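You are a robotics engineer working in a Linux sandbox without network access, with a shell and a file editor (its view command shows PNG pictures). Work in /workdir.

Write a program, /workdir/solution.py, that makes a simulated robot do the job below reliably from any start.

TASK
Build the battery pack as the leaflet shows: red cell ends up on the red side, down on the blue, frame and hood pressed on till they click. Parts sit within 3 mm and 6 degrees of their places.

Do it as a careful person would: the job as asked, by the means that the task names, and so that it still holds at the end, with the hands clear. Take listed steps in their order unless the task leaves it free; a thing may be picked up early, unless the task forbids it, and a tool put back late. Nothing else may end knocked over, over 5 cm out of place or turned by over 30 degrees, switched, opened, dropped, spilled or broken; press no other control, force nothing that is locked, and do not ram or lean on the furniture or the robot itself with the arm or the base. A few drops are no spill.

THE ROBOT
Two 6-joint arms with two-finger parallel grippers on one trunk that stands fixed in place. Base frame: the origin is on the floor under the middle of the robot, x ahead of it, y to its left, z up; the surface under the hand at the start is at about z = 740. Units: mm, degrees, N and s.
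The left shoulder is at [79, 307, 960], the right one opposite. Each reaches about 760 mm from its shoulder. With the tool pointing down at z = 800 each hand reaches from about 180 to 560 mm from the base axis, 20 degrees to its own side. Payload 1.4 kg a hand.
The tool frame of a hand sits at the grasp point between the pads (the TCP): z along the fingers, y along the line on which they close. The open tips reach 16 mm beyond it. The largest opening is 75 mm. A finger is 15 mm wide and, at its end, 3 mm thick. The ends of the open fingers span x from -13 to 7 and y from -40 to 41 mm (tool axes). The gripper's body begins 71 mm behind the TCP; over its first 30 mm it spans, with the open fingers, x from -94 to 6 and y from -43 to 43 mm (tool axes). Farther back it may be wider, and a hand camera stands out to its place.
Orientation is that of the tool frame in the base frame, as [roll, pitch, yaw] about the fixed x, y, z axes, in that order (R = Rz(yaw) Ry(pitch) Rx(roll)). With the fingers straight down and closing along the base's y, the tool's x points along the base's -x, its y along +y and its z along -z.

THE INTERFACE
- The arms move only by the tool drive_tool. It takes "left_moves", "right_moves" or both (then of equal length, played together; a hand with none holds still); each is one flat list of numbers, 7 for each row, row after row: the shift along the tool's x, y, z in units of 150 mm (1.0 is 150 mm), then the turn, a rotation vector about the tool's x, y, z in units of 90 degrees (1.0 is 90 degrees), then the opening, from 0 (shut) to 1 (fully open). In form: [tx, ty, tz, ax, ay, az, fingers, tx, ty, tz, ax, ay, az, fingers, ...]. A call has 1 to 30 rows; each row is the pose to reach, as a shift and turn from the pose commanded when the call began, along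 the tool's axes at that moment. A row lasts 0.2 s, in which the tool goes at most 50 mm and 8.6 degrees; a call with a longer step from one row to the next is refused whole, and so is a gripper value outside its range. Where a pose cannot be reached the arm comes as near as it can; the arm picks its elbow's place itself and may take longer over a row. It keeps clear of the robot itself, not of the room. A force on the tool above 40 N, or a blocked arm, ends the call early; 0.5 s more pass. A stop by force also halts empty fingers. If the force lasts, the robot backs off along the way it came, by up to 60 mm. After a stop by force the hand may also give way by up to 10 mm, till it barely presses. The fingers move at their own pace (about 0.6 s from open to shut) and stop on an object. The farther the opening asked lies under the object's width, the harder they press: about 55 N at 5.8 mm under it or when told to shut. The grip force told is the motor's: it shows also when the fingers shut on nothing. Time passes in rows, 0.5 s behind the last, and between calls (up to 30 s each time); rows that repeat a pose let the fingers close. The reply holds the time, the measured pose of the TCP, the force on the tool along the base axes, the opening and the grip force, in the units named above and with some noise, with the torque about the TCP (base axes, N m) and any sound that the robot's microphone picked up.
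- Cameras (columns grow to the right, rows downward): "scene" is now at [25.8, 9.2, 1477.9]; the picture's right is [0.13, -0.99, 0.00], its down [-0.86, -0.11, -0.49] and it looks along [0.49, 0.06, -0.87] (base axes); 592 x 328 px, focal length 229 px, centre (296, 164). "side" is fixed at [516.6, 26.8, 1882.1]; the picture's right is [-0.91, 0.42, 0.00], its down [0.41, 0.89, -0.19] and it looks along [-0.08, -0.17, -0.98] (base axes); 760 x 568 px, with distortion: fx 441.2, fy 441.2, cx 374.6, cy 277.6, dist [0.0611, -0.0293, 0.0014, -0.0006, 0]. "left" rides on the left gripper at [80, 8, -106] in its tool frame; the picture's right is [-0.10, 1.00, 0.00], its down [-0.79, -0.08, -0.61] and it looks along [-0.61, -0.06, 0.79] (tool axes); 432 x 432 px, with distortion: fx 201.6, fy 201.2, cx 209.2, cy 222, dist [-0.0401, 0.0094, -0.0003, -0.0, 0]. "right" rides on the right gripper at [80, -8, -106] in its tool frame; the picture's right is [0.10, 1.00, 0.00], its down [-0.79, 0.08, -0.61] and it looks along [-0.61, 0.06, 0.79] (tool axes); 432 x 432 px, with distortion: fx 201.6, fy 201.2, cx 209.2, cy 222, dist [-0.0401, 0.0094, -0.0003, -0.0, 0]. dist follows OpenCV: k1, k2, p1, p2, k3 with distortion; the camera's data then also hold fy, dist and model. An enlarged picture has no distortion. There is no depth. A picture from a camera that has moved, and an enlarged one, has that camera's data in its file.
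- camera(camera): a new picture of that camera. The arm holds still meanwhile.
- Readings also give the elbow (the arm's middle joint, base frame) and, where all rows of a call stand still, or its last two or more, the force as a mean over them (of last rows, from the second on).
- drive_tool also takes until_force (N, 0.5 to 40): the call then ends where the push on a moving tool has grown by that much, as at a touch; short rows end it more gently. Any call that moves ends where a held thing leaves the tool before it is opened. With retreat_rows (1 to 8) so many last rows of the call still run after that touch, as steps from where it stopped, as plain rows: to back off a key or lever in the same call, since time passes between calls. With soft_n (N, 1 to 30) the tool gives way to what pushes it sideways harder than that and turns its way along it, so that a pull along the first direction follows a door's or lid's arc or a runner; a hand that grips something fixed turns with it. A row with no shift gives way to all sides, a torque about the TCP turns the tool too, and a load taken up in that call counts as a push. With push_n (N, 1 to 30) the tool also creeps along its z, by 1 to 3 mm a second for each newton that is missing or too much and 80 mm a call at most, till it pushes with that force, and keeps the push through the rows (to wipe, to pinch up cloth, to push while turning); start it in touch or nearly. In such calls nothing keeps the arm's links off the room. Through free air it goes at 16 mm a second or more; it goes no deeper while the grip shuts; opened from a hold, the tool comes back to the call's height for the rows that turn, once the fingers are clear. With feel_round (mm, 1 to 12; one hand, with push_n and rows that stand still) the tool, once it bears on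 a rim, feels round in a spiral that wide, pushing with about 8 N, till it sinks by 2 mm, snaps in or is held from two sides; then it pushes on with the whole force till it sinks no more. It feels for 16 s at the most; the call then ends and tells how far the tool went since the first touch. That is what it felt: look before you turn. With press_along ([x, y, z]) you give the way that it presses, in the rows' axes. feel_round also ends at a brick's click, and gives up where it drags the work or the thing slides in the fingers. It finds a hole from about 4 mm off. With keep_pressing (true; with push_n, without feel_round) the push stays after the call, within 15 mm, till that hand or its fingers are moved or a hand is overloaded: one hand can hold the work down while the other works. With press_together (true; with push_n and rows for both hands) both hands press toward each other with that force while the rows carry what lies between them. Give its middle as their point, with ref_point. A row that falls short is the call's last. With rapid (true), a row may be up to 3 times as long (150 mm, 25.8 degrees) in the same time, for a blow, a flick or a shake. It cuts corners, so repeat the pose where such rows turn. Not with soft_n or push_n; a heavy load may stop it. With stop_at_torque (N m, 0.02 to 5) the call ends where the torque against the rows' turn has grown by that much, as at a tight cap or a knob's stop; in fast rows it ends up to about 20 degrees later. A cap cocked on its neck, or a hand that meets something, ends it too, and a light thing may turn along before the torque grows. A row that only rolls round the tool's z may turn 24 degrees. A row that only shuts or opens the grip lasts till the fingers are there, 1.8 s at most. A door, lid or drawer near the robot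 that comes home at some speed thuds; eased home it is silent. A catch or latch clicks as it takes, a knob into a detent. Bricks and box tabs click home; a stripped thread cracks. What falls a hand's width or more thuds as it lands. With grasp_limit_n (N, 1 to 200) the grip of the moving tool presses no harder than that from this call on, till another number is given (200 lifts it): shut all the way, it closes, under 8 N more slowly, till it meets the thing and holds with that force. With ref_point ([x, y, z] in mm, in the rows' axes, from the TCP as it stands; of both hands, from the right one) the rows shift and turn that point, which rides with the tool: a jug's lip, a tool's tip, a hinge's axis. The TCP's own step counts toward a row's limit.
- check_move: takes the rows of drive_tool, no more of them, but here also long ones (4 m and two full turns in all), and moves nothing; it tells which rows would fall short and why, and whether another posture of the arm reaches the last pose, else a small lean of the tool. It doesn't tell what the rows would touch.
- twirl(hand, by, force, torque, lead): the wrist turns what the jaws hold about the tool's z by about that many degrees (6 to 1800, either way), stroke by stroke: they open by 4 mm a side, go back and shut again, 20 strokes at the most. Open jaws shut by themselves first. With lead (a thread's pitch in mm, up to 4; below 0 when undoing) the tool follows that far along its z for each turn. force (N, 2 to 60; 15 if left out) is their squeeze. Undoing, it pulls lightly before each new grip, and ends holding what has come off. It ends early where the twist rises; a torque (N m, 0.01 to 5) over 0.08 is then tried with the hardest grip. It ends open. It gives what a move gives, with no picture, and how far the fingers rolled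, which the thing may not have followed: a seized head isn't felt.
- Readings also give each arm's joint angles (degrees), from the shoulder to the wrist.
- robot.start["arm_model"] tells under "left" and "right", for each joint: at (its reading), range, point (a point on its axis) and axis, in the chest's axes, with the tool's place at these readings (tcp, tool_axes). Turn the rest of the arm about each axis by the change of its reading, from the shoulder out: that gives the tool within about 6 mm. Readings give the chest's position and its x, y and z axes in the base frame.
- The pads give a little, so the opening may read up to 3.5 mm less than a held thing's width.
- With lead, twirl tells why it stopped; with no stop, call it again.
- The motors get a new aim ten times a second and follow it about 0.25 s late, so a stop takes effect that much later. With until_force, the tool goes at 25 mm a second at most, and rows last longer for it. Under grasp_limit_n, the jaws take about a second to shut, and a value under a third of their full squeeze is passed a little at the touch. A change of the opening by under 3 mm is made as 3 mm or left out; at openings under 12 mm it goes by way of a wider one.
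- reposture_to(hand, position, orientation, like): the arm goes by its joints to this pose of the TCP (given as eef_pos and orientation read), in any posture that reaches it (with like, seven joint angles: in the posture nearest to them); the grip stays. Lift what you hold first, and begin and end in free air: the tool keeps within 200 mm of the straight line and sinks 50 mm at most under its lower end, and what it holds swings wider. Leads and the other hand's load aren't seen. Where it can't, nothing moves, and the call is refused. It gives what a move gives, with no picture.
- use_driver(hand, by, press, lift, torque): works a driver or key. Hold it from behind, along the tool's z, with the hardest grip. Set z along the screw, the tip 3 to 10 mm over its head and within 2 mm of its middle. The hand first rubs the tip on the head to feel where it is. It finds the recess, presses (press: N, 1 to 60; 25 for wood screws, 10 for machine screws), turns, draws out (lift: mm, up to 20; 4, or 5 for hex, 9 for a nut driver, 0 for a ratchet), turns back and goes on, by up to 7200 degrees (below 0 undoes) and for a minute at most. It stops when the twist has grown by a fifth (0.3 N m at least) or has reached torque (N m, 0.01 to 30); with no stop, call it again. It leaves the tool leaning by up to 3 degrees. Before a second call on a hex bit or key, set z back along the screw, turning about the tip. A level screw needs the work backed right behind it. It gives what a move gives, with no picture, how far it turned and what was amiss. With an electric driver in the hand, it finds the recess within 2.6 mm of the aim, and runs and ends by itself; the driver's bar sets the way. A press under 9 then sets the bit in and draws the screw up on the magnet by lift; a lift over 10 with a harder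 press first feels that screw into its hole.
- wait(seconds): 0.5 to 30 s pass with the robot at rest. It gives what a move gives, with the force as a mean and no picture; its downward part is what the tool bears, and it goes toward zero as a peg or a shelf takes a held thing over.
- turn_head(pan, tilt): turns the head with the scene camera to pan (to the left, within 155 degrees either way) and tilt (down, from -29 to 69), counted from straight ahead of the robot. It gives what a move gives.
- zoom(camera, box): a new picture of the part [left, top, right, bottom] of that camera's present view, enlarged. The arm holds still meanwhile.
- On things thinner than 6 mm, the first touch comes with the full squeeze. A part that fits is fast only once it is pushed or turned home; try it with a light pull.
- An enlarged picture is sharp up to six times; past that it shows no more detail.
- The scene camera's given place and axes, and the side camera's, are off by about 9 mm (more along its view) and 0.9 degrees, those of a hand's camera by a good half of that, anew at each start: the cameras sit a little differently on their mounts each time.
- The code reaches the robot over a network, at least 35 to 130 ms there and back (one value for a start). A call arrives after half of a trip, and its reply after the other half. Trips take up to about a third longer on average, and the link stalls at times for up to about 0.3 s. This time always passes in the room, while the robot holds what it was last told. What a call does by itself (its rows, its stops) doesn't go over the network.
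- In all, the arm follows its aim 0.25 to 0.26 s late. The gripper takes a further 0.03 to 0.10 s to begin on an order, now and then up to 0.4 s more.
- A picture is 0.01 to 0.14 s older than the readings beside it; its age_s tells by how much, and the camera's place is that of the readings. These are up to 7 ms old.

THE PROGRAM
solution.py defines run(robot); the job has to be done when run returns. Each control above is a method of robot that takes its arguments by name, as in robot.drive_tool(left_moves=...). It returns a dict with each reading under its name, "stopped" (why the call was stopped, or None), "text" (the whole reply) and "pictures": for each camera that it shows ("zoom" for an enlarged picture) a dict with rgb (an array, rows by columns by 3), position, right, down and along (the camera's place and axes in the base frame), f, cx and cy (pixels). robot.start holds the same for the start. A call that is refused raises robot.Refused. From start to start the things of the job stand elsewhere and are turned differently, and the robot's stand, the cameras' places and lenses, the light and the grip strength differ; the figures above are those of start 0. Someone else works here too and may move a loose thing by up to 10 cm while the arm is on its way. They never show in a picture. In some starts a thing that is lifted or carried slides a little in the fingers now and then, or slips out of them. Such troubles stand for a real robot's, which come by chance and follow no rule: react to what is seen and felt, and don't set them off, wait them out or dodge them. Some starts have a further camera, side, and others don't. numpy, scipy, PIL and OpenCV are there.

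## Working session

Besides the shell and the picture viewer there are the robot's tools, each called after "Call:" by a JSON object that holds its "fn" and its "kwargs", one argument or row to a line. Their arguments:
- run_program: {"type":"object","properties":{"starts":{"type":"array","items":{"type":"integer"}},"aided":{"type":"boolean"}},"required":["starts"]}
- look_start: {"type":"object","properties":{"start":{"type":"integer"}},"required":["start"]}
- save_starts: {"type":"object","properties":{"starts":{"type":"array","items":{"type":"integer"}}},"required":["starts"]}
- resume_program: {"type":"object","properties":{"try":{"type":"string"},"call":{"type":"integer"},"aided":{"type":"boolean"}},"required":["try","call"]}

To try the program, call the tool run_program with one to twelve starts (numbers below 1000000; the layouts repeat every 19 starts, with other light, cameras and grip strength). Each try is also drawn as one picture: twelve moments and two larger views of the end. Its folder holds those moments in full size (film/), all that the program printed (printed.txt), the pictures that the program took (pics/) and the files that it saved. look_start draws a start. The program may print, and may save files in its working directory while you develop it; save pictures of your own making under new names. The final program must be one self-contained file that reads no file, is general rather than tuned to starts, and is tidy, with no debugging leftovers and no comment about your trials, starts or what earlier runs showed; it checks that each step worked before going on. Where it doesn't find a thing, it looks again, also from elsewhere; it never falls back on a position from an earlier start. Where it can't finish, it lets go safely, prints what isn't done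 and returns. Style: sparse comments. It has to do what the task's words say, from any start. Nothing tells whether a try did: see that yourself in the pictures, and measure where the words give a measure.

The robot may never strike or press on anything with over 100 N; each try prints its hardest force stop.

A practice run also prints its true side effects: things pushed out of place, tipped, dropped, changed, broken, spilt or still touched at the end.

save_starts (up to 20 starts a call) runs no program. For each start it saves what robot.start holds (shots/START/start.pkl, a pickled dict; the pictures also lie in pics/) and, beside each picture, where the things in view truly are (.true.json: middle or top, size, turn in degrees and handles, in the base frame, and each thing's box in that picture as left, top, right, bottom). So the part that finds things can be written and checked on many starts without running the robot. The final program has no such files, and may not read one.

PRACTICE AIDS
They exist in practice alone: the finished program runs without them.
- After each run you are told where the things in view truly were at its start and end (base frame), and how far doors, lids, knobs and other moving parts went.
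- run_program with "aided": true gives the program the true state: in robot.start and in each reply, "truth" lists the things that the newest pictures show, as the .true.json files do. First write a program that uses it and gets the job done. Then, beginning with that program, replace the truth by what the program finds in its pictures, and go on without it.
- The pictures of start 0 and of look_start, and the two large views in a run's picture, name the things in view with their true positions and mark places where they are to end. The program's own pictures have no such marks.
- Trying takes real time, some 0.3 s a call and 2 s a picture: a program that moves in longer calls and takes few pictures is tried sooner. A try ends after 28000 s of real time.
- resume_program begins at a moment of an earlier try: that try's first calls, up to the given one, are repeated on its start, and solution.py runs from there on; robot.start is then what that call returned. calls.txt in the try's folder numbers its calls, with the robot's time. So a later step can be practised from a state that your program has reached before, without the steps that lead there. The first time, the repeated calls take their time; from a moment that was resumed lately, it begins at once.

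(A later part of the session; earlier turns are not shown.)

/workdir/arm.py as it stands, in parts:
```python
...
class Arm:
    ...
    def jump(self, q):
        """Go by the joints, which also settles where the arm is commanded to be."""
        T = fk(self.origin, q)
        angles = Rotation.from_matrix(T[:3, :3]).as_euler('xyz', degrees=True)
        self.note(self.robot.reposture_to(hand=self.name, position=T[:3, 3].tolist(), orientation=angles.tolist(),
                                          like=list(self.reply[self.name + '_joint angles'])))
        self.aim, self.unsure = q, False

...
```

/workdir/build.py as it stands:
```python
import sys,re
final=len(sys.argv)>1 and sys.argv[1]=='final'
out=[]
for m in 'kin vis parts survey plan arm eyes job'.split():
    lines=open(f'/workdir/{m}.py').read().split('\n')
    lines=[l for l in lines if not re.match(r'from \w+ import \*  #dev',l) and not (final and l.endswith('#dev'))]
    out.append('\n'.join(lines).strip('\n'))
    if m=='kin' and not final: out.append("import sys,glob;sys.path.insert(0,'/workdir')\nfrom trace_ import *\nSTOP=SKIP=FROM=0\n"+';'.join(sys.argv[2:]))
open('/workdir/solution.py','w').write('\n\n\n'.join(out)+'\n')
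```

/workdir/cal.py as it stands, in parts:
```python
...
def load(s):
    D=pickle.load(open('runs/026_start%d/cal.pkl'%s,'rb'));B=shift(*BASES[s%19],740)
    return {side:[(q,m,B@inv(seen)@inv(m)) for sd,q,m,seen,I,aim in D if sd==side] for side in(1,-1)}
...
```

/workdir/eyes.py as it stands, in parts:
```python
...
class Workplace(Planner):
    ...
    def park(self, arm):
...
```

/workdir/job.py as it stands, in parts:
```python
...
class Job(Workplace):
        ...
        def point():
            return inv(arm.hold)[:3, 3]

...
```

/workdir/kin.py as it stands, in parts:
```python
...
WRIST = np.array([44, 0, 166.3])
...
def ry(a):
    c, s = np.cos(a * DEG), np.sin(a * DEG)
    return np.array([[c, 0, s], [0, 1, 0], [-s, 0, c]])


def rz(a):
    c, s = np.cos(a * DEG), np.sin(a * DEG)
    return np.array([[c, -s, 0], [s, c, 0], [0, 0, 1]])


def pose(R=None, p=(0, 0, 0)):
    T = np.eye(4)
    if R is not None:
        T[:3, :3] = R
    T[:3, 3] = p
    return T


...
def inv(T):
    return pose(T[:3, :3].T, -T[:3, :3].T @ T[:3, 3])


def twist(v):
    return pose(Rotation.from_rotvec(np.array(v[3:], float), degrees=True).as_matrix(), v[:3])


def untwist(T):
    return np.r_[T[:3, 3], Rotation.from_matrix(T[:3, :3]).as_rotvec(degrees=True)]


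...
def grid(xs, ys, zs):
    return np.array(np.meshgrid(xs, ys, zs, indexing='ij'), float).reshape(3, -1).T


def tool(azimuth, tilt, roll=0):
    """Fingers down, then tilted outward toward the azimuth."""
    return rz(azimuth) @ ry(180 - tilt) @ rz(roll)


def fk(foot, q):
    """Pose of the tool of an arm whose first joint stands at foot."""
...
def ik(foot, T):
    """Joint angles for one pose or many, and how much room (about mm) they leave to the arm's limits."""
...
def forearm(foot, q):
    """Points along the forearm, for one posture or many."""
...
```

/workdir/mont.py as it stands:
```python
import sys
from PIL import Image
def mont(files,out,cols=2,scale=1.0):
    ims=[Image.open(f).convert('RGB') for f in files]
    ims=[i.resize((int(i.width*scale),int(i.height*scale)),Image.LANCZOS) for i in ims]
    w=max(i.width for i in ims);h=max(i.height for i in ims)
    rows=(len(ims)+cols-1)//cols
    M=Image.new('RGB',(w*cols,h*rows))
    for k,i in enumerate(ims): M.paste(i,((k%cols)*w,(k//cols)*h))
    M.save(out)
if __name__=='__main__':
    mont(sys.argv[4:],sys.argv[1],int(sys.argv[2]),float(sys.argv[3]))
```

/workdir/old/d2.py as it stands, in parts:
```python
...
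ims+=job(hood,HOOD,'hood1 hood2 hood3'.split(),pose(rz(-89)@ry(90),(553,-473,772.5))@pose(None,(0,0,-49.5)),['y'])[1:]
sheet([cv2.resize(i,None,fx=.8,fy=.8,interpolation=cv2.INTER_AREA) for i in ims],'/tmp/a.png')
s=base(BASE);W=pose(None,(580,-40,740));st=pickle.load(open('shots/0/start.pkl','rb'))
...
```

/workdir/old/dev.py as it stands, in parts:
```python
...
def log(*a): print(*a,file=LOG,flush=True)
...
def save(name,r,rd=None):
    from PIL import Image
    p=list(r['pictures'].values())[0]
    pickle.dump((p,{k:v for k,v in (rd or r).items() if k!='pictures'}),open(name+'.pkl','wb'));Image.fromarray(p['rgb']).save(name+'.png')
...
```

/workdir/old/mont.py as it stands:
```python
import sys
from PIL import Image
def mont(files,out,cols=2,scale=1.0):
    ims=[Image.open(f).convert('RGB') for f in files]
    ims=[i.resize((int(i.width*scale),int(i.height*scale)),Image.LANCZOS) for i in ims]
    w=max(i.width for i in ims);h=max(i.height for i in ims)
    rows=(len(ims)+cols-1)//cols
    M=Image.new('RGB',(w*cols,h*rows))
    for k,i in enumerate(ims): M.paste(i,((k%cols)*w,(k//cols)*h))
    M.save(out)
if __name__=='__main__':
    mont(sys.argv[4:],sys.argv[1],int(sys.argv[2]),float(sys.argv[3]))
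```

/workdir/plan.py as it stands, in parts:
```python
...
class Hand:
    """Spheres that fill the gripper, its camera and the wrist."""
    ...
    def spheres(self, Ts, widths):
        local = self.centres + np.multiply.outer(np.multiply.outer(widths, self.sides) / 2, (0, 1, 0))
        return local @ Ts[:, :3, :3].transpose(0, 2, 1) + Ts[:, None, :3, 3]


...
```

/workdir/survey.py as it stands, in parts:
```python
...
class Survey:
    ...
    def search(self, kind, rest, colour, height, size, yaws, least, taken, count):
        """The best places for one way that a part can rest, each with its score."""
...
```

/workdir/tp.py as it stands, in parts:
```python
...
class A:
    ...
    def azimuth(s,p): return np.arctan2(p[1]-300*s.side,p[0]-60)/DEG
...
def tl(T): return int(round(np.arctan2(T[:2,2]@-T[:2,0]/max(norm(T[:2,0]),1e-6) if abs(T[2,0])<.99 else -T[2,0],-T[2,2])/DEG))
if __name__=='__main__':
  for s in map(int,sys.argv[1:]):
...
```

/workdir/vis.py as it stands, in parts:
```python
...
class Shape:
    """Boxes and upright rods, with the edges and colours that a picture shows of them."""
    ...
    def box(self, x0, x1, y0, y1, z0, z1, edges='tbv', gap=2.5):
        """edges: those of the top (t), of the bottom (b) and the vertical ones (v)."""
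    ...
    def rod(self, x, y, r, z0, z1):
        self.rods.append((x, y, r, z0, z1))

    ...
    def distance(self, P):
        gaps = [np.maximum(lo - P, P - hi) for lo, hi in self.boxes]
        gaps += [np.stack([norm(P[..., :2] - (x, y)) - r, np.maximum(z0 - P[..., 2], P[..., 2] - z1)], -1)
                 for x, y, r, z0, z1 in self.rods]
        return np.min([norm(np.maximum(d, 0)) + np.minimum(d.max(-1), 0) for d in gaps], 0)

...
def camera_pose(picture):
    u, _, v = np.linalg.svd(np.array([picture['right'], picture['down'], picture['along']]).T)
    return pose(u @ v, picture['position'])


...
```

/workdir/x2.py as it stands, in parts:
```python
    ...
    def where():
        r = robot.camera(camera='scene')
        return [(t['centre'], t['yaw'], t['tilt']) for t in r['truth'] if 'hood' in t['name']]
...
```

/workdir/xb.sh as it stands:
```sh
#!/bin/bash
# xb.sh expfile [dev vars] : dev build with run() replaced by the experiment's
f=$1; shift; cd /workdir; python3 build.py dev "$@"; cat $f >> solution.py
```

View /tmp/a.jpg

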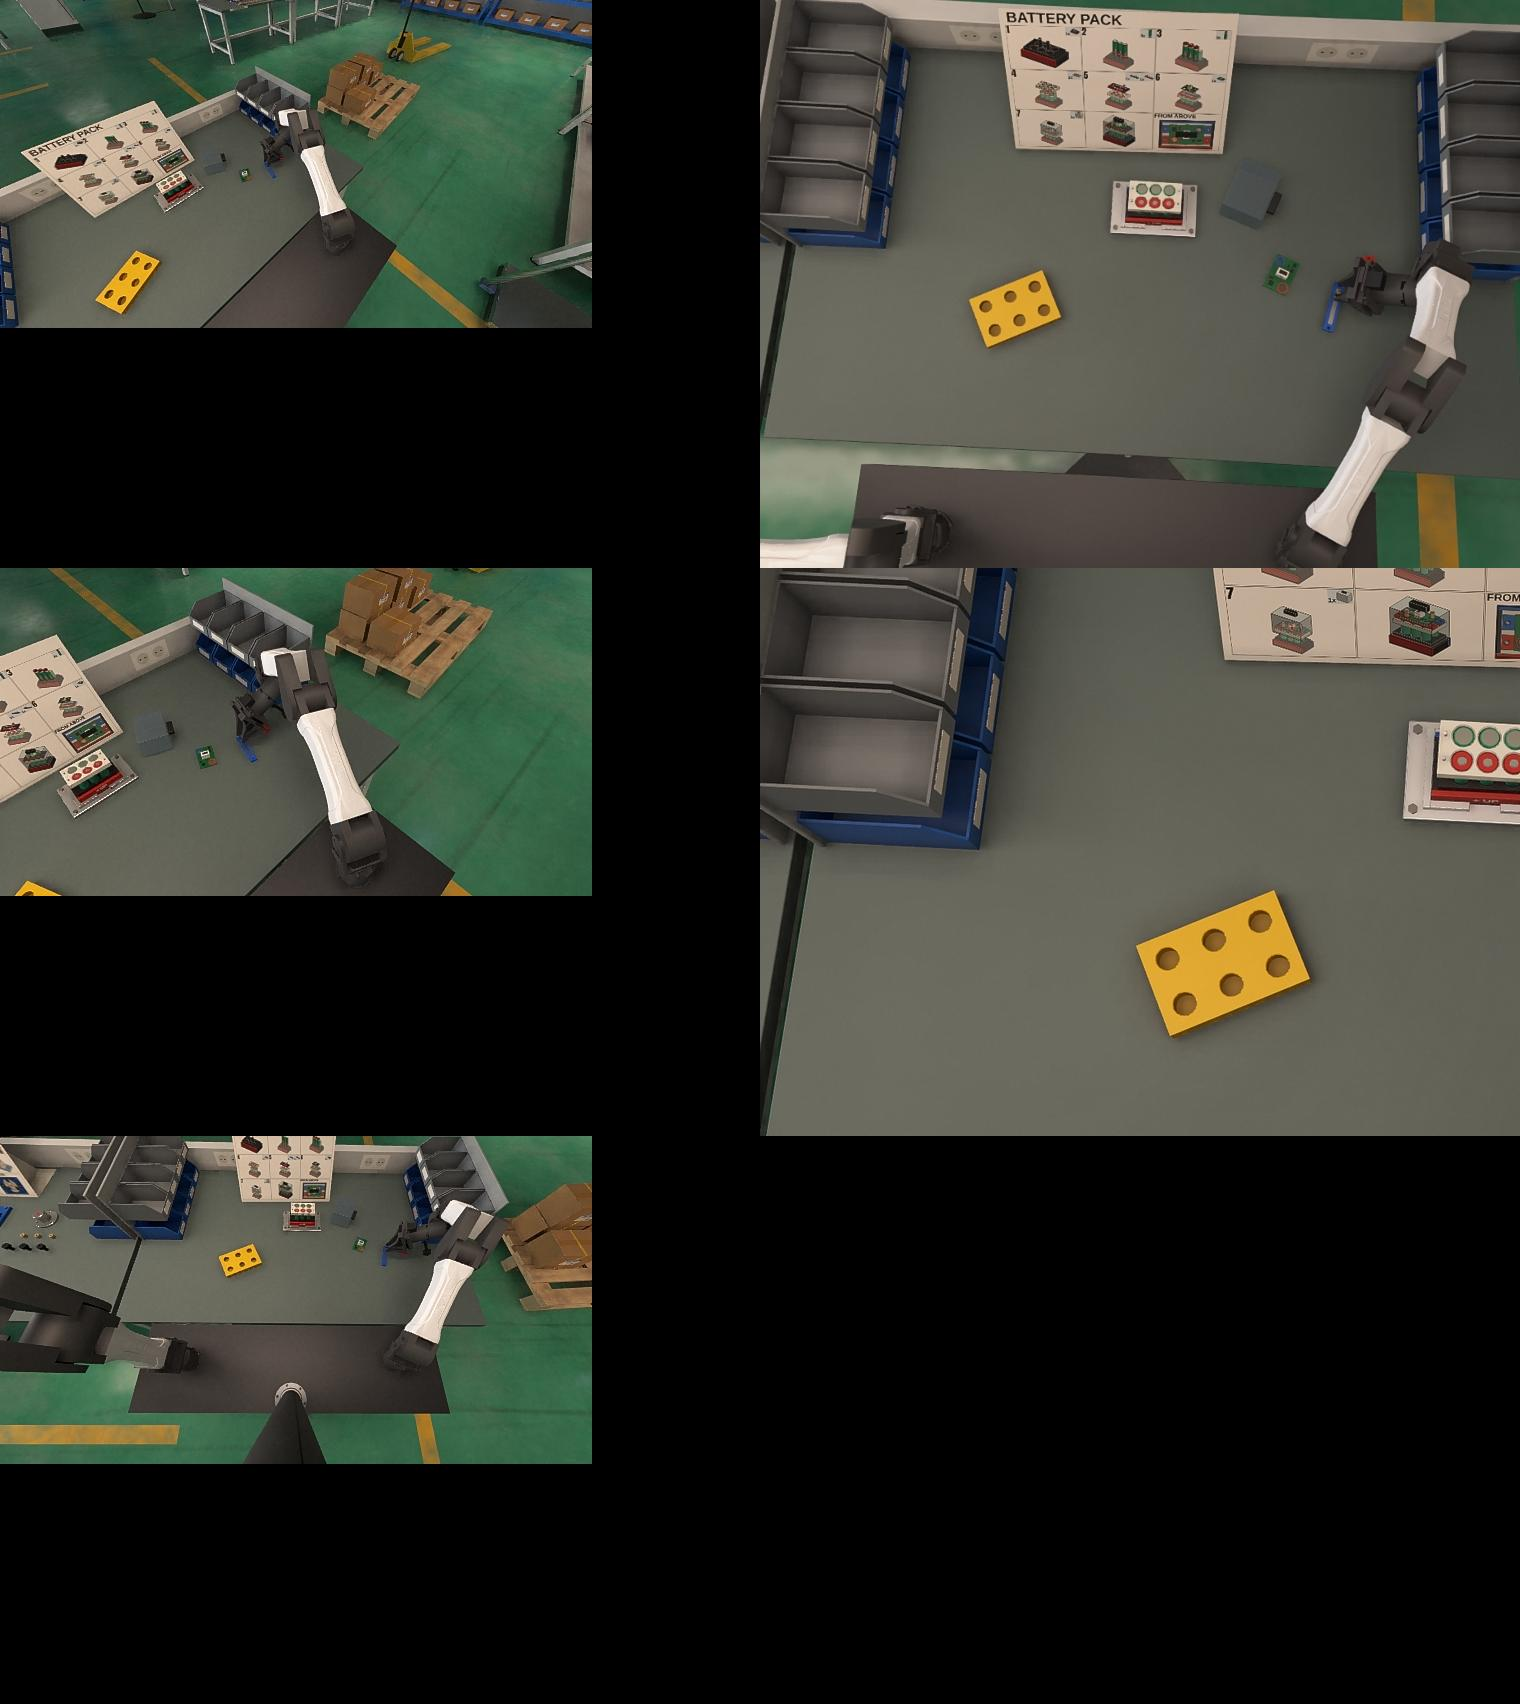

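```bash
cd /workdir && grep "^mount" runs/027*/log.txt; sed -n 672,690p runs/027_start10/log.txt | grep "offset\|LAG" | cut -c1-140; python3 - <<'E'
from dev import *
st=pickle.load(open('shots/10/start.pkl','rb'))
o=np.array([60,-300,960.])
T0=pose(Rotation.from_euler('xyz',st['right_orientation'],degrees=True).as_matrix(),st['right_eef_pos'])
m=inv(T0)@camera_pose(st['pictures']['right']);print(m)
import re
L=open('runs/027_start10/log.txt').read().split('\n')
e=np.array(re.findall(r'\[(.*?)\]',[l for l in L if l.startswith('mount right')][-1])[0].split(),float)
m2=m@inv(twist(e));print(m2)
b=np.array(re.findall(r'\[(.*?)\]',[l for l in L[672:684] if 'offset' in l][-1])[0].split(),float)
q=ik(o,pose(Rotation.from_euler('xyz',[176.7, 51.2, -107.2],degrees=True).as_matrix(),[517.3, -408.0, 772.0]))[0]
T=fk(o+b[6:],q+b[:6]);print(q,b,T,(T@m2)[:3,3],(T@m)[:3,3],sep='\n')
E
ls runs/004*/ | head -40
```

```text
runs/027_start10/log.txt:mount left [ 3.34 -2.62  8.52  0.36 -0.18  0.04] 0.76
runs/027_start10/log.txt:mount right [  9.16   3.24 -16.19   0.26  -0.09  -0.04] 0.74
runs/027_start11/log.txt:mount left [-1.69 -2.1   3.74 -0.07  0.04 -0.07] 0.76
runs/027_start11/log.txt:mount right [-0.95 -3.99 -3.04 -0.36 -0.31  0.13] 0.71
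runs/027_start14/log.txt:mount left [-1.95 -3.82  3.58 -0.08 -0.27 -0.44] 0.71
runs/027_start14/log.txt:mount right [ 4.93 -7.16 -5.36  0.48  0.21 -0.08] 0.71
runs/027_start4/log.txt:mount left [-1.7  -2.15 13.84 -0.25  0.4  -0.4 ] 0.75
runs/027_start4/log.txt:mount right [-1.14  3.57  3.59  0.52  0.2  -0.2 ] 0.73
runs/027_start6/log.txt:mount left [ 0.81  2.22 -5.98 -0.03 -0.19 -0.16] 0.74
runs/027_start6/log.txt:mount right [ 5.85  4.07 -9.78 -0.02 -0.42  0.18] 0.72
runs/027_start9/log.txt:mount left [ 0.15 -5.5   2.01  0.19 -0.41 -0.12] 0.68
runs/027_start9/log.txt:mount right [ 3.4   5.58 -3.65 -0.11 -0.19 -0.12] 0.67
    LAG -1 -25.47 66.97 55.90 71.47 -49.54 -106.45 -0.00 1.00 -1.00 0.00 -1.00 -1.00 -0.11 1.60 0.07 -1.11 -0.54 -0.24 0.00 0.95 -0.05 0.00 
      offset [-0.43 -1.47  0.46  1.64 -1.09 -3.18  7.58  0.73 -9.21] at [ 502.7  -394.73  739.97] left [-0.13 -0.03 -0.05 -0.05  0.04  0.08]
    LAG -1 -25.50 67.28 55.02 72.84 -49.60 -106.91 -0.00 1.00 -1.00 0.00 -1.00 -1.00 -0.08 2.18 0.08 -1.41 -0.58 -0.40 0.00 1.29 -0.38 0.00 
      offset [-0.42 -1.48  0.45  1.64 -1.06 -3.17  7.57  0.72 -9.21] at [ 502.87 -394.88  739.97] left [-0.04 -0.   -0.    0.01  0.11  0.02]
    LAG -1 -25.45 64.76 53.76 77.05 -49.74 -107.04 -0.00 -1.00 -1.00 1.00 -0.00 -0.00 -0.13 -0.88 -0.93 0.74 -0.45 -0.21 0.00 -2.62 -1.87 4.
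    LAG -1 -84.46 -8.86 79.63 73.03 1.27 3.10 -1.00 -1.00 1.00 -1.00 1.00 1.00 -0.32 -0.46 0.24 -0.18 0.18 0.30 -59.12 -73.28 25.78 -3.69 50
[[   0.1    -0.79   -0.61   79.72]
 [   1.      0.08    0.06   -7.78]
 [   0.     -0.61    0.79 -106.01]
 [   0.      0.      0.      1.  ]]
[[  0.1   -0.78  -0.61  71.47]
 [  1.     0.07   0.06 -16.17]
 [ -0.    -0.62   0.79 -91.24]
 [  0.     0.     0.     1.  ]]
[ -25.5    67.31   54.97   72.86  -49.6  -106.91]
[-0.42 -1.48  0.45  1.64 -1.06 -3.17  7.57  0.72 -9.21]
[[  -0.14   -0.97    0.18  524.82]
 [  -0.59    0.23    0.77 -407.59]
 [  -0.79   -0.     -0.61  775.58]
 [   0.      0.      0.      1.  ]]
[ 513.79 -524.09  774.63]
[ 501.76 -538.43  777.09]
calls.txt
film
film.png
g_front_z.pkl
g_front_z.png
g_front_z2.pkl
g_front_z2.png
g_side.pkl
g_side.png
g_side_z.pkl
g_side_z.png
g_side_z2.pkl
g_side_z2.png
g_side_z3.pkl
g_side_z3.png
log.txt
pics
printed.txt
r_22.pkl
r_22.png
r_open.pkl
r_open.png
r_shut.pkl
r_shut.png
r_shut_z.pkl
r_shut_z.png
solution.py
```

```bash
cd /workdir && python3 mont.py /tmp/a.jpg 3 1.0 runs/004*/g_side_z.png runs/004*/g_side_z2.png runs/004*/g_front_z.png; python3 -c "
from PIL import Image
im=Image.open('runs/028_start10/pics/340_side.png').crop((540,220,740,360)).resize((1200,840),Image.BICUBIC);im=im.point(lambda v:255*(v/255)**.55);im.save('/tmp/b.jpg')"
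```

```text
(no output)
```

View /tmp/a.jpg

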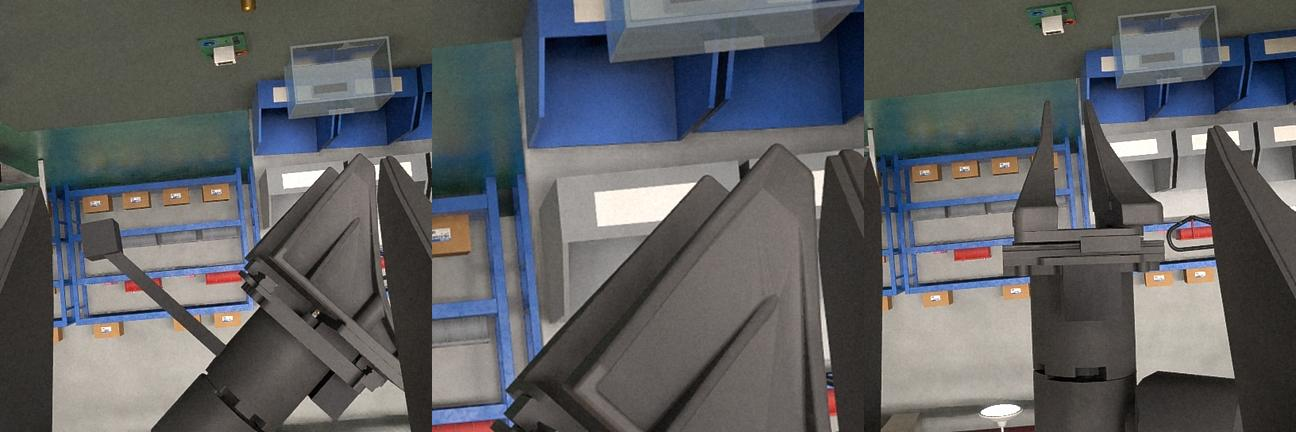

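View /tmp/b.jpg

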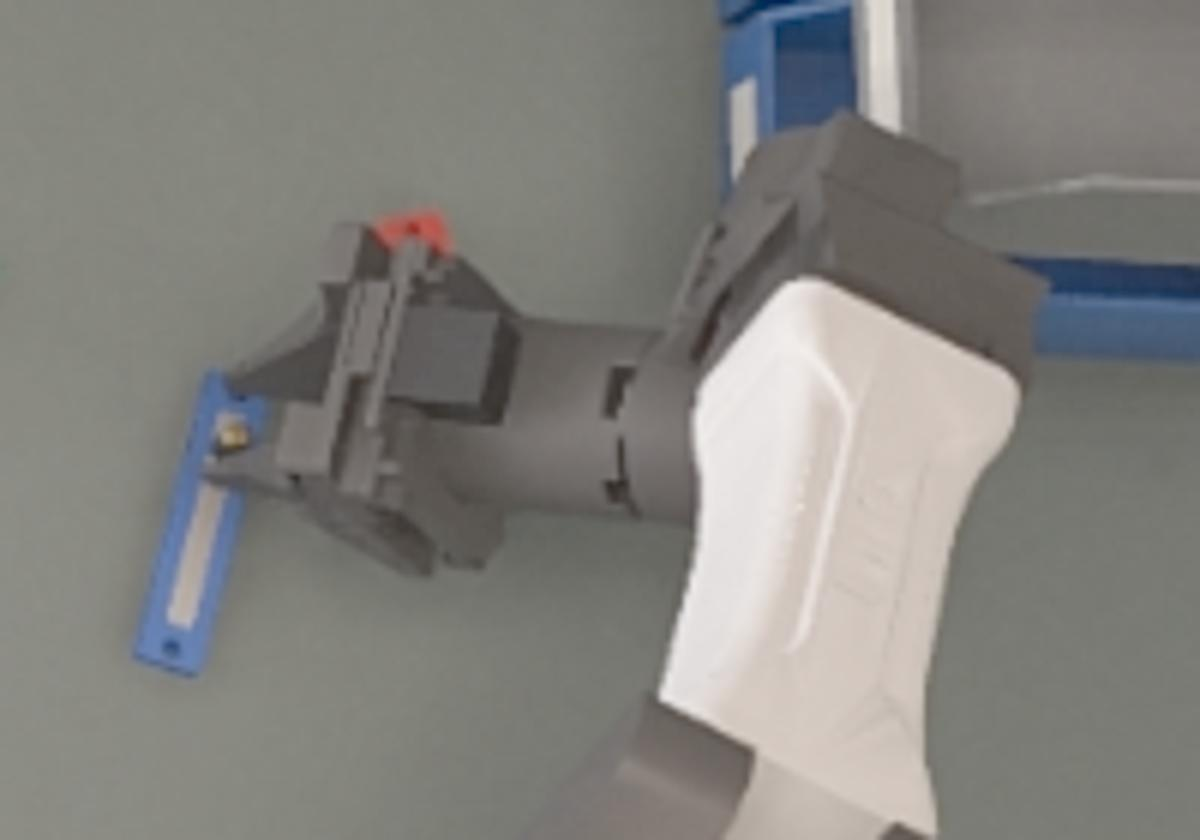

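```bash
cd /workdir && cat > x5.py <<'E'


def run(robot):
    j=Job(robot)
    for a in j.arms: j.park(a)
    a=j.arms[1];a.jump(np.array([0,10,80,50,0,0.]));T0=fk(a.origin,a.aim);rng=np.random.default_rng(int(robot.start['left_eef_pos'][0]));out=[]
    while len(out)<450:
        p=np.array([rng.uniform(130,450),rng.uniform(-600,150),rng.uniform(750,1050)]);az=a.azimuth(p)
        T=pose(tool(az+rng.uniform(-80,80),rng.uniform(-40,90),rng.choice([0,0,0,90,-90,30,-30])),p);q,room=ik(a.origin,T)
        if room<8: continue
        P=np.r_[a.hand.spheres(T[None],np.array([75.]))[0],forearm(a.origin,q)[1:]]
        if P[:,0].min()>230 and q[2]<125 and abs(q[3])<70 and rng.random()<.97 or P[:,2].min()<745: continue
        qs=a.aim+np.outer(1-(1-np.linspace(0,1,31)[1:])**2,q-a.aim)
        rows=np.concatenate([np.r_[untwist(inv(T0)@fk(a.origin,x))/((150,)*3+(90,)*3),1] for x in qs])
        try: t=robot.check_move(right_moves=rows.tolist())['text']
        except robot.Refused as e: t='REFUSED '+str(e)
        out.append((qs,t))
    pickle.dump(out,open('guard.pkl','wb'))
    print([t[:300] for _,t in out[:3]])
E
./xb.sh x5.py
```

```text
(no output)
```

Call:
{"fn": "run_program", "kwargs": {
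  "starts": [0,1]
}}

```text
start 0: the program ran to its end; ended at 40 s after 453 calls; force stops 0; side effects: none; picture: runs/029_start0/film.png
truly, at the start (base frame, mm): green pack cell middle [613.0, 86.0, 775.0], turned -39.0 degrees; green pack cell middle [519.0, 355.0, 775.0], turned -179.0 degrees; green pack cell middle [417.0, -35.0, 775.0], turned 68.0 degrees; green pack cell middle [500.0, 143.0, 779.0], turned -95.0 degrees; green pack cell middle [454.0, 197.0, 779.0], turned -95.0 degrees; green pack cell middle [508.0, 242.0, 779.0], turned -95.0 degrees; red bus bar middle [463.0, -233.0, 754.0], turned -24.0 degrees; blue bus bar middle [423.0, -150.0, 754.0], turned -162.0 degrees; green circuit board middle [425.0, -397.0, 749.0], turned 97.0 degrees; white spacer frame middle [318.0, 59.0, 749.0], turned -158.0 degrees; clear pack hood middle [553.0, -473.0, 773.0], turned 1.0 degrees; thing middle [521.0, 565.0, 778.0], turned -90.0 degrees; yellow cell holder middle [479.0, 195.0, 751.0], turned -95.0 degrees; thing middle [627.0, 565.0, 778.0], turned -90.0 degrees; thing middle [519.0, -645.0, 779.0], turned -90.0 degrees
truly, at the end (base frame, mm): green pack cell middle [613.0, 86.0, 775.0], turned -39.0 degrees; green pack cell middle [519.0, 355.0, 775.0], turned -179.0 degrees; green pack cell middle [417.0, -35.0, 775.0], turned 68.0 degrees; green pack cell middle [500.0, 143.0, 779.0], turned -95.0 degrees; green pack cell middle [454.0, 197.0, 779.0], turned -95.0 degrees; green pack cell middle [508.0, 242.0, 779.0], turned -95.0 degrees; red bus bar middle [463.0, -233.0, 754.0], turned -24.0 degrees; blue bus bar middle [423.0, -150.0, 754.0], turned -162.0 degrees; green circuit board middle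 [425.0, -397.0, 749.0], turned 97.0 degrees; white spacer frame middle [318.0, 59.0, 749.0], turned -158.0 degrees; clear pack hood middle [553.0, -473.0, 773.0], turned 1.0 degrees; pack base middle [580.0, -40.0, 781.0], turned -90.0 degrees
['every row is in reach', 'every row is in reach', "right hand would fall short: row 22, 23, 24, 25, 26, 27, 28, 29, 30 (row 22: the arm would meet the robot's body; short by 5.0 mm and 2.0 degrees; no clear posture reaches the last pose from here)"]

start 1: the program ran to its end; ended at 29 s after 453 calls; force stops 0; side effects: none; picture: runs/029_start1/film.png
truly, at the start (base frame, mm): green pack cell middle [473.0, 95.0, 775.0], turned -139.0 degrees; green pack cell middle [627.0, 187.0, 775.0], turned -171.0 degrees; green pack cell middle [333.0, -35.0, 775.0], turned 83.0 degrees; green pack cell middle [441.0, 266.0, 779.0], turned -70.0 degrees; green pack cell middle [377.0, 296.0, 779.0], turned -70.0 degrees; green pack cell middle [407.0, 360.0, 779.0], turned -70.0 degrees; red bus bar middle [471.0, -81.0, 754.0], turned -29.0 degrees; blue bus bar middle [641.0, -379.0, 754.0], turned 163.0 degrees; green circuit board middle [579.0, -251.0, 749.0], turned -173.0 degrees; white spacer frame middle [264.0, -144.0, 749.0], turned 89.0 degrees; clear pack hood middle [449.0, -201.0, 773.0], turned 154.0 degrees; yellow cell holder middle [401.0, 304.0, 751.0], turned -70.0 degrees; pack base middle [580.0, 10.0, 781.0], turned -90.0 degrees
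truly, at the end (base frame, mm): green pack cell middle [473.0, 95.0, 775.0], turned -139.0 degrees; green pack cell middle [627.0, 187.0, 775.0], turned -171.0 degrees; green pack cell middle [333.0, -35.0, 775.0], turned 83.0 degrees; green pack cell middle [441.0, 266.0, 779.0], turned -70.0 degrees; green pack cell middle [377.0, 296.0, 779.0], turned -70.0 degrees; green pack cell middle [407.0, 360.0, 779.0], turned -70.0 degrees; red bus bar middle [471.0, -81.0, 754.0], turned -29.0 degrees; blue bus bar middle [641.0, -379.0, 754.0], turned 163.0 degrees; green circuit board middle [579.0, -251.0, 749.0], turned -173.0 degrees; white spacer frame middle [264.0, -144.0, 749.0], turned 89.0 degrees; clear pack hood middle [449.0, -201.0, 773.0], turned 154.0 degrees; thing middle [519.0, -595.0, 779.0], turned -90.0 degrees; battery pack leaflet middle [765.0, -55.0, 873.0], turned -87.0 degrees; pack base middle [580.0, 10.0, 781.0], turned -90.0 degrees; thing middle [627.0, -595.0, 779.0], turned -90.0 degrees
['every row is in reach', "right hand would fall short: row 23, 24, 25, 26, 27, 28, 29, 30 (row 23: the arm would meet the robot's body; short by 7.0 mm and 2.0 degrees; no clear posture reaches the last pose from here)", 'every row is in reach']
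```

```bash
cd /workdir && cat > gd.py <<'E'
from plan import *
from dev import *
import collections
D=sum((pickle.load(open('runs/029_start%d/guard.pkl'%s,'rb')) for s in (0,1)),[])
print(collections.Counter(re.sub(r'[\d.]+','N',(re.findall(r'\(row \d+: ([^;]*)',t) or [t[:40]])[0]) for _,t in D))
o=np.array([60,-300,960.]);H=Hand((80,-8,-106));free=[];hit=[];edge=[]
for qs,t in D:
    m=re.search(r'\(row (\d+): ([^;]*)',t)
    k=int(m[1])-1 if m else 30
    if m and 'body' not in m[2]: free+=list(qs[:k:3]);continue
    free+=list(qs[:k][::-1][:12:2])
    if m: hit.append(qs[k]);edge.append(qs[k-1])
free,hit,edge=map(np.array,(free,hit,edge))
def pts(Q):
    Ts=np.array([fk(o,q) for q in Q]);return np.concatenate([H.spheres(Ts,np.full(len(Q),75.)),forearm(o,Q)],1)
R=np.r_[H.radii,[30]*4]
if __name__=='__main__':
    import matplotlib;matplotlib.use('Agg');import matplotlib.pyplot as plt
    F=pts(free);print(len(free),len(hit),F.shape)
    f,ax=plt.subplots(1,3,figsize=(18,6));big=R>10;X=F[:,big].reshape(-1,3);T=F[:,~big].reshape(-1,3)
    for P,c in ((X,'b'),(T[::5],'g')):
        m=(np.abs(P[:,1]+150)<80);ax[0].plot(P[m,0],P[m,2],c+',')
        m=(np.abs(P[:,1]+300)<30);ax[1].plot(P[m,0],P[m,2],c+',')
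        m=(np.abs(P[:,2]-880)<20);ax[2].plot(P[m,0],P[m,1],c+',')
    for a in ax: a.grid();a.set_aspect(1);a.set_xlim(-50,350)
    plt.savefig('/tmp/a.png')
E
python3 gd.py
```

```text
Counter({'every row is in reach': 763, "the arm would meet the robot's body": 137})Traceback (most recent call last):
  File "/workdir/gd.py", line 18, in <module>
    import matplotlib;matplotlib.use('Agg');import matplotlib.pyplot as plt
    ^^^^^^^^^^^^^^^^^
ModuleNotFoundError: No module named 'matplotlib'
```

```bash
cd /workdir && cat > gd2.py <<'E'
from gd import *
from scipy.optimize import minimize
F,Hh=pts(free[::2]),pts(hit);E=pts(edge)
def parts(P,x):
    s=Shape();s.box(-100,x[0],-x[1],x[1],x[2],x[3],'');a=(s.distance(P)-R)
    s=Shape();s.rod(60,-300,x[4],880,x[5]);b=(s.distance(P)-R)[:,:-4]
    s=Shape();s.rod(0,0,x[6],0,1500);c=s.distance(P)-R
    return np.stack([a.min(1),b.min(1),c.min(1)])
def loss(x): 
    sp=lambda d:np.log1p(np.logaddexp(0,d/2))
    return sp(-parts(E,x).min(0)).sum()+sp(-parts(F,x).min(0)).sum()*.3+sp(parts(Hh,x).min(0)).sum()
x=np.array([170,400,860,900,60,1000,40.])
for step in (20,10,5,2):
    for it in range(2):
        for i in range(7):
            c=[x+np.eye(7)[i]*step*k for k in(-2,-1,0,1,2)];x=min(c,key=loss)
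print(x,loss(x))
p=parts(Hh,x);print('hit d',np.sort(p.min(0)).round()[::4],np.bincount(p.argmin(0)));print('free',np.sort(parts(F,x).min(0)).round()[:40:2])
for k in np.argsort(-p.min(0))[:22]: print(hit[k].round(),p[:,k].round(),fk(o,hit[k])[:3,3].round())
E
time python3 gd2.py
```

```text
Counter({'every row is in reach': 763, "the arm would meet the robot's body": 137})
[182. 457. 900. 870.  60. 995.   0.] 196.59609091766157
hit d [-25. -13.  -8.  -6.  -5.  -5.  -4.  -3.  -3.  -2.  -1.  -1.  -0.   0.   0.   1.   2.   2.   3.   4.   5.   6.   6.   7.   8.   8.   9.   9.  10.  11.  13.  14.  20.  26.  28.] [101  34   2]
free [-14. -12. -10.  -6.  -5.  -5.  -3.  -3.  -3.  -2.  -2.  -1.  -1.  -1.  -1.  -0.  -0.  -0.  -0.  -0.]
[64. 43. 89. 26. 17. 37.] [ 28. 308. 158.] [292. 120. 797.]
[ 27.  32. 124.  59.   7.  -9.] [ 28.  65. 262.] [ 198. -260.  815.]
[ 58.  12. 151. -19.  57.  46.] [ 27. 143. 166.] [ 318. -117.  829.]
[-15.  -6. 159.  -1.  10.  19.] [ 26.  49. 273.] [ 285. -375.  801.]
[66. 42. 92. 20. 11. 21.] [ 26. 296. 148.] [271. 138. 794.]
[ 39.  32. 122.  50.  -9.  16.] [ 24.  85. 197.] [ 182. -152.  791.]
[-16. -58. 136.  71.  18.  -1.] [ 90.  22. 242.] [ 144. -379.  987.]
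[74. 61. 61. 68. 70. 70.] [ 21. 335. 112.] [319.  91. 844.]
[ 45.  51. 141.  27.  31. -68.] [ 20.  87. 212.] [ 214. -319.  733.]
[ 25. -53. 135.  72.  27.  19.] [ 91.  18. 253.] [ 182. -313.  986.]
[ 52.   0. 152. -10.  32.   5.] [ 17.  94. 189.] [ 303. -126.  837.]
[ 72.  38. 113. -20.  53.  63.] [ 15. 303. 124.] [319. 131. 827.]
[ 74.  15. 133. -32.  38.  12.] [ 14. 230. 107.] [269.  96. 904.]
[ 80.   7. 137.  -3.  50.  43.] [ 14. 188.  68.] [229.  25. 886.]
[ 72.  -0. 144.   1.  52.  43.] [ 14. 151. 107.] [263. -49. 882.]
[ 72.  34.  86.  63.   3. -21.] [ 13. 218. 120.] [192.  34. 874.]
[-74. -36. 137.  67. -22.  -5.] [ 51.  13. 143.] [ 150. -401.  951.]
[ 69.  16. 110.  50.  -1. -48.] [ 12. 198. 115.] [201. -19. 874.]
[ 57.   6. 127.  48.   0. -26.] [ 12.  92. 152.] [ 200. -123.  861.]
[ 39.  -4. 154.   8.  16.  38.] [ 11.  68. 205.] [ 254. -172.  803.]
[ 70.  -8. 137.  52.  -1. -77.] [ 11.  77. 113.] [ 167. -130.  873.]
[ 32. -43. 148.  33.   4.   5.] [ 76.  11. 238.] [ 250. -189.  939.]
real	0m28.790s
user	0m25.093s
sys	0m3.434s
```

```bash
cd /workdir && cat > gd3.py <<'E'
from gd import *
def more(Q):
    out=[]
    for q in Q:
        T=fk(o,q);R4=rz(q[0])@ry(q[1:4].sum());w=T[:3,3]-T[:3,:3]@WRIST
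        out.append([w+R4@(-70,0,0)])
    return np.array(out)
n=len(H.radii);grp=np.r_[np.where(H.sides!=0,0,1),[5]*4,6];grp[n-4:n-2]=2;grp[n-2]=3;grp[n-1]=4;R=np.r_[R,30]
def P(Q): return np.concatenate([pts(Q),more(Q)],1)
F,Hh,E=P(free[::3]),P(hit),P(edge)
def parts(P,x):
    r=R+x[6:][grp]
    s=Shape();s.box(-100,x[0],-x[1],x[1],x[2],x[3],'');a=s.distance(P)-r
    s=Shape();s.rod(60,-300,x[4],880,x[5]);b=s.distance(P)-r
    return np.minimum(a,b)
def loss(x): 
    sp=lambda d:np.log1p(np.logaddexp(0,d/2))
    return sp(-parts(E,x).min(1)).sum()+sp(-parts(F,x).min(1)).sum()*.3+sp(parts(Hh,x).min(1)).sum()
x=np.r_[170,450,870,890,60,995,np.zeros(7)];N=len(x)
for step in (10,5,2):
    for it in range(3):
        for i in range(N):
            c=[x+np.eye(N)[i]*step*k for k in(-2,-1,0,1,2)];x=min(c,key=loss)
        c=[x+np.r_[-1,-1,1,-1,-1,-1,np.ones(7)]*step*k for k in(-1,0,1)];x=min(c,key=loss)
print(x,loss(x))
p=parts(Hh,x);print('hit d',np.sort(p.min(1)).round()[::4],np.bincount(grp[p.argmin(1)]));print('free',np.sort(parts(F,x).min(1)).round()[:40:2])
for k in np.argsort(-p.min(1))[:8]: print(hit[k].round(),p[k].min().round(),grp[p[k].argmin()],fk(o,hit[k])[:3,3].round())
E
time python3 gd3.py
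```

```text
Counter({'every row is in reach': 763, "the arm would meet the robot's body": 137})
[ 161.  425.  884.  876.   67. 1008.   -3.   11.   16.  -13.    7. -107.   27.] 187.75386012017103
hit d [-46. -23. -16. -12. -10.  -9.  -7.  -7.  -6.  -5.  -4.  -3.  -3.  -2.  -2.  -1.  -0.   0.   0.   1.   1.   2.   2.   4.   4.   5.   5.   6.   7.  10.  12.  14.  17.  28.  47.] [39 47  9 20 21  0  1]
free [-38. -26. -17. -15. -13. -11. -10. -10.  -9.  -8.  -7.  -6.  -5.  -4.  -4.  -3.  -3.  -2.  -2.  -2.]
[ 96.   8. 123.   4.  71.  71.] 47.0 3 [160. 101. 977.]
[64. 43. 89. 26. 17. 37.] 34.0 3 [292. 120. 797.]
[66. 42. 92. 20. 11. 21.] 33.0 1 [271. 138. 794.]
[ 27.  32. 124.  59.   7.  -9.] 29.0 1 [ 198. -260.  815.]
[-15.  -6. 159.  -1.  10.  19.] 28.0 4 [ 285. -375.  801.]
[ 52.   0. 152. -10.  32.   5.] 25.0 4 [ 303. -126.  837.]
[ 39.  32. 122.  50.  -9.  16.] 23.0 4 [ 182. -152.  791.]
[ 32. -43. 148.  33.   4.   5.] 17.0 3 [ 250. -189.  939.]
real	0m28.769s
user	0m24.612s
sys	0m3.662s
```

```bash
cd /workdir && V="  mv \|LAG" ./lg 027_start6 | head -48 | cut -c1-150; python3 mont.py /tmp/a.jpg 4 .6 runs/027_start6/s/00[1-4]*.jpg runs/027_start6/s/{014,017,019,021}*.jpg
```

```text
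survey [('blue', [324, -398], 0), ('red', [440, 12], 0), ('board', [594, -288], 0), ('minus', [486, 331], 0), ('plus', [421, 139], 0), ('minus', [542,
mount left [0.81 2.22 -5.98 -0.03 -0.19 -0.16] 0.74
 see 2 l base q 0.75 moved [27.48 26.38 -4.55 -0.57 1.14 1.26]
 offset [-0.36 -0.13 -0.06 -0.6 -0.66 1.26 -4.04 -2.29 0.71] at [627.1 56.07 739.86] left [0.18 -0.13 -0.07 -0.02 -0.01 0. ]
 see 3 l base q 0.74 moved [2.43 1.05 -0.59 -0.1 -0.22 0.79]
 offset [-0.54 -0.14 0.16 -0.68 -0.72 1.1 -4.16 -2.13 2.44] at [627.37 56.45 739.86] left [0.24 -0.22 -0.26 -0.04 -0.06 0.15]
 see 4 l base q 0.73 moved [0.15 -0.18 -0.21 0.06 -0.2 0.12]
 offset [-0.47 -0.17 0.13 -0.58 -0.54 1.3 -3.93 -2.09 2.54] at [627.25 56.4 739.86] left [-0.02 0. 0.05 0.02 -0.09 0.05]
mount right [5.85 4.07 -9.78 -0.02 -0.42 0.18] 0.72
 see 6 r base q 0.78 moved [-7.9 -1.36 -11.66 0.58 3.42 -0.44]
 offset [0.1 -0.35 -0.31 -1.82 2.1 -1.2 -10.23 4.66 -1.19] at [630.37 59.29 739.86] left [-0.11 -0.05 0.45 -0.02 0.07 -0.05]
 see 7 r base q 0.76 moved [1.66 -0.54 0.45 0.04 -0.02 0.08]
 offset [0.23 -0.27 -0.2 -1.92 2.17 -1.05 -10.77 4.56 -0.44] at [630.54 59.41 739.86] left [0.22 0.03 -0.18 0.01 0.03 0.05]
 see 8 r base q 0.79 moved [1.73 0.09 0.33 0.1 0.11 -0.14]
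 offset [0.3 -0.11 0.06 -2.26 2.22 -1.19 -11.97 4.53 1.71] at [630.74 59.78 739.86] left [0.12 0.2 -0.21 -0.02 0.1 -0. ]
TAKE minus left final q [7.83 36.93 107.62 -12.02 -9.04 -8.18] cost 4.08 [67.2]
 see 9 l minus q 0.73 moved [-4.76 14.12 -1.09 -0.03 2.32 -0. ]
 offset [-0.31 -0.81 -0.19 -0.38 -0.47 0.62 -0.16 -1.27 -3.55] at [576.9 403.36 743.97] left [-1.59 -0.63 0.07 -0.47 1.4 0.04]
 see 10 l minus q 0.78 moved [-1.65 2.25 0.87 0.03 0.56 0. ]
 offset [-0.33 -0.82 -0.38 -0.29 -0.46 0.51 0.23 -1.17 -5.45] at [577.3 405.55 743.97] left [-0.49 -0.13 0.08 -0.04 0.42 0. ]
 servo [-0.83 2.2 -0.43] 0.40
 see 11 l minus q 0.79 moved [-0.59 -0.25 -0.1 -0.02 0.53 0. ]
 offset [-0.34 -0.89 -0.45 -0.3 -0.45 0.45 0.48 -1.14 -6.41] at [578.13 405.35 743.97] left [-0.3 -0.07 -0.01 -0.03 0.37 0. ]
 servo [-0.04 -1.12 -0.33] 0.69
 see 12 l minus q 0.83 moved [-1.78 -1. 0.47 -0.81 2.51 0. ]
 offset [-0.33 -0.99 -1.09 -0.17 -0.54 0.51 1.38 -1.33 -11.31] at [582.92 405.85 743.97] left [-1.4 -0.44 0.08 -0.61 1.93 -0.01]
 servo [-0.34 -1.36 0.13] 0.97
 see 13 l minus q 0.84 moved [-0.77 -0.5 -0.31 -0.49 1.39 0. ]
 offset [-0.32 -1.06 -1.35 -0.19 -0.59 0.56 1.76 -1.45 -13.28] at [585.33 406.14 743.97] left [-0.71 -0.23 0.01 -0.37 1.06 -0.01]
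 servo [1.35 -0.04 2.62] 1.05
 see 14 l minus q 0.84 moved [-1.71 -0.12 -0.24 -0.73 2.21 0. ]
 offset [-0.31 -1.05 -1.6 -0.42 -0.65 0.6 2.03 -1.58 -15.08] at [587.8 407.14 743.97] left [-1.22 -0.4 0.04 -0.59 1.76 -0.02]
 servo [1.68 1. 2.38] 0.40
 see 15 l minus q 0.83 moved [-1.85 -0.22 0.08 -0.66 2.44 -0. ]
 offset [-0.3 -0.94 -1.74 -0.81 -0.69 0.59 2.07 -1.67 -16.04] at [589.71 407.87 743.97] left [-1.43 -0.43 0.05 -0.57 2.03 0.02]
 servo [-0.35 -0.4 0.15] 0.80
 gripped 19.80 21
 see 16 l minus q 0.79 moved [1.54 -0.15 -0.1 -0.27 -1.33 -0. ]
 offset [-0.3 -0.94 -1.74 -0.81 -0.69 0.59 2.07 -1.67 -16.04] at [588.59 407.78 783.85] left [0.02 -0. 0.01 -0.01 -0.03 0. ]
INSERT minus q [-22.73 54.13 60.78 18.27 -2.13 -1.46] [104.8]
 see 17 l base q 0.29 moved [-6.1 2.56 20.22 -1.42 -1.26 -0.7 ]
 see 18 l minus q 0.77 moved [-2.02 0.09 1.16 0.02 1.39 -0. ]
 offset [-0.3 -0.94 -1.74 -0.81 -0.69 0.59 2.07 -1.67 -16.04] at [647.18 58.51 842.81] left [-0.84 0.04 0.36 0. 0.65 0.02]
 see 19 l base q 0.39 moved [-9.7 -10.29 4.36 -1.68 -2.41 -0.1 ]
 offset [0.56 0.68 -1.66 -2.56 -0.91 1.51 2.51 -1.72 -7.47] at [630.95 59.89 739.86] left [1.59 -0.11 -0.47 -0.91 -2.75 0.41]
 see 20 l minus q 0.79 moved [-1.02 0.07 0.35 0.08 1.34 -0. ]
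 offset [0.56 0.68 -1.66 -2.56 -0.91 1.51 2.51 -1.72 -7.47] at [655.92 67.85 838.34] left [-0.64 0.04 0.2 0.05 0.95 0.01]
 see 21 l base q 0.33 moved [-0.02 -1.22 0.71 -0.98 -1.66 0.46]
```

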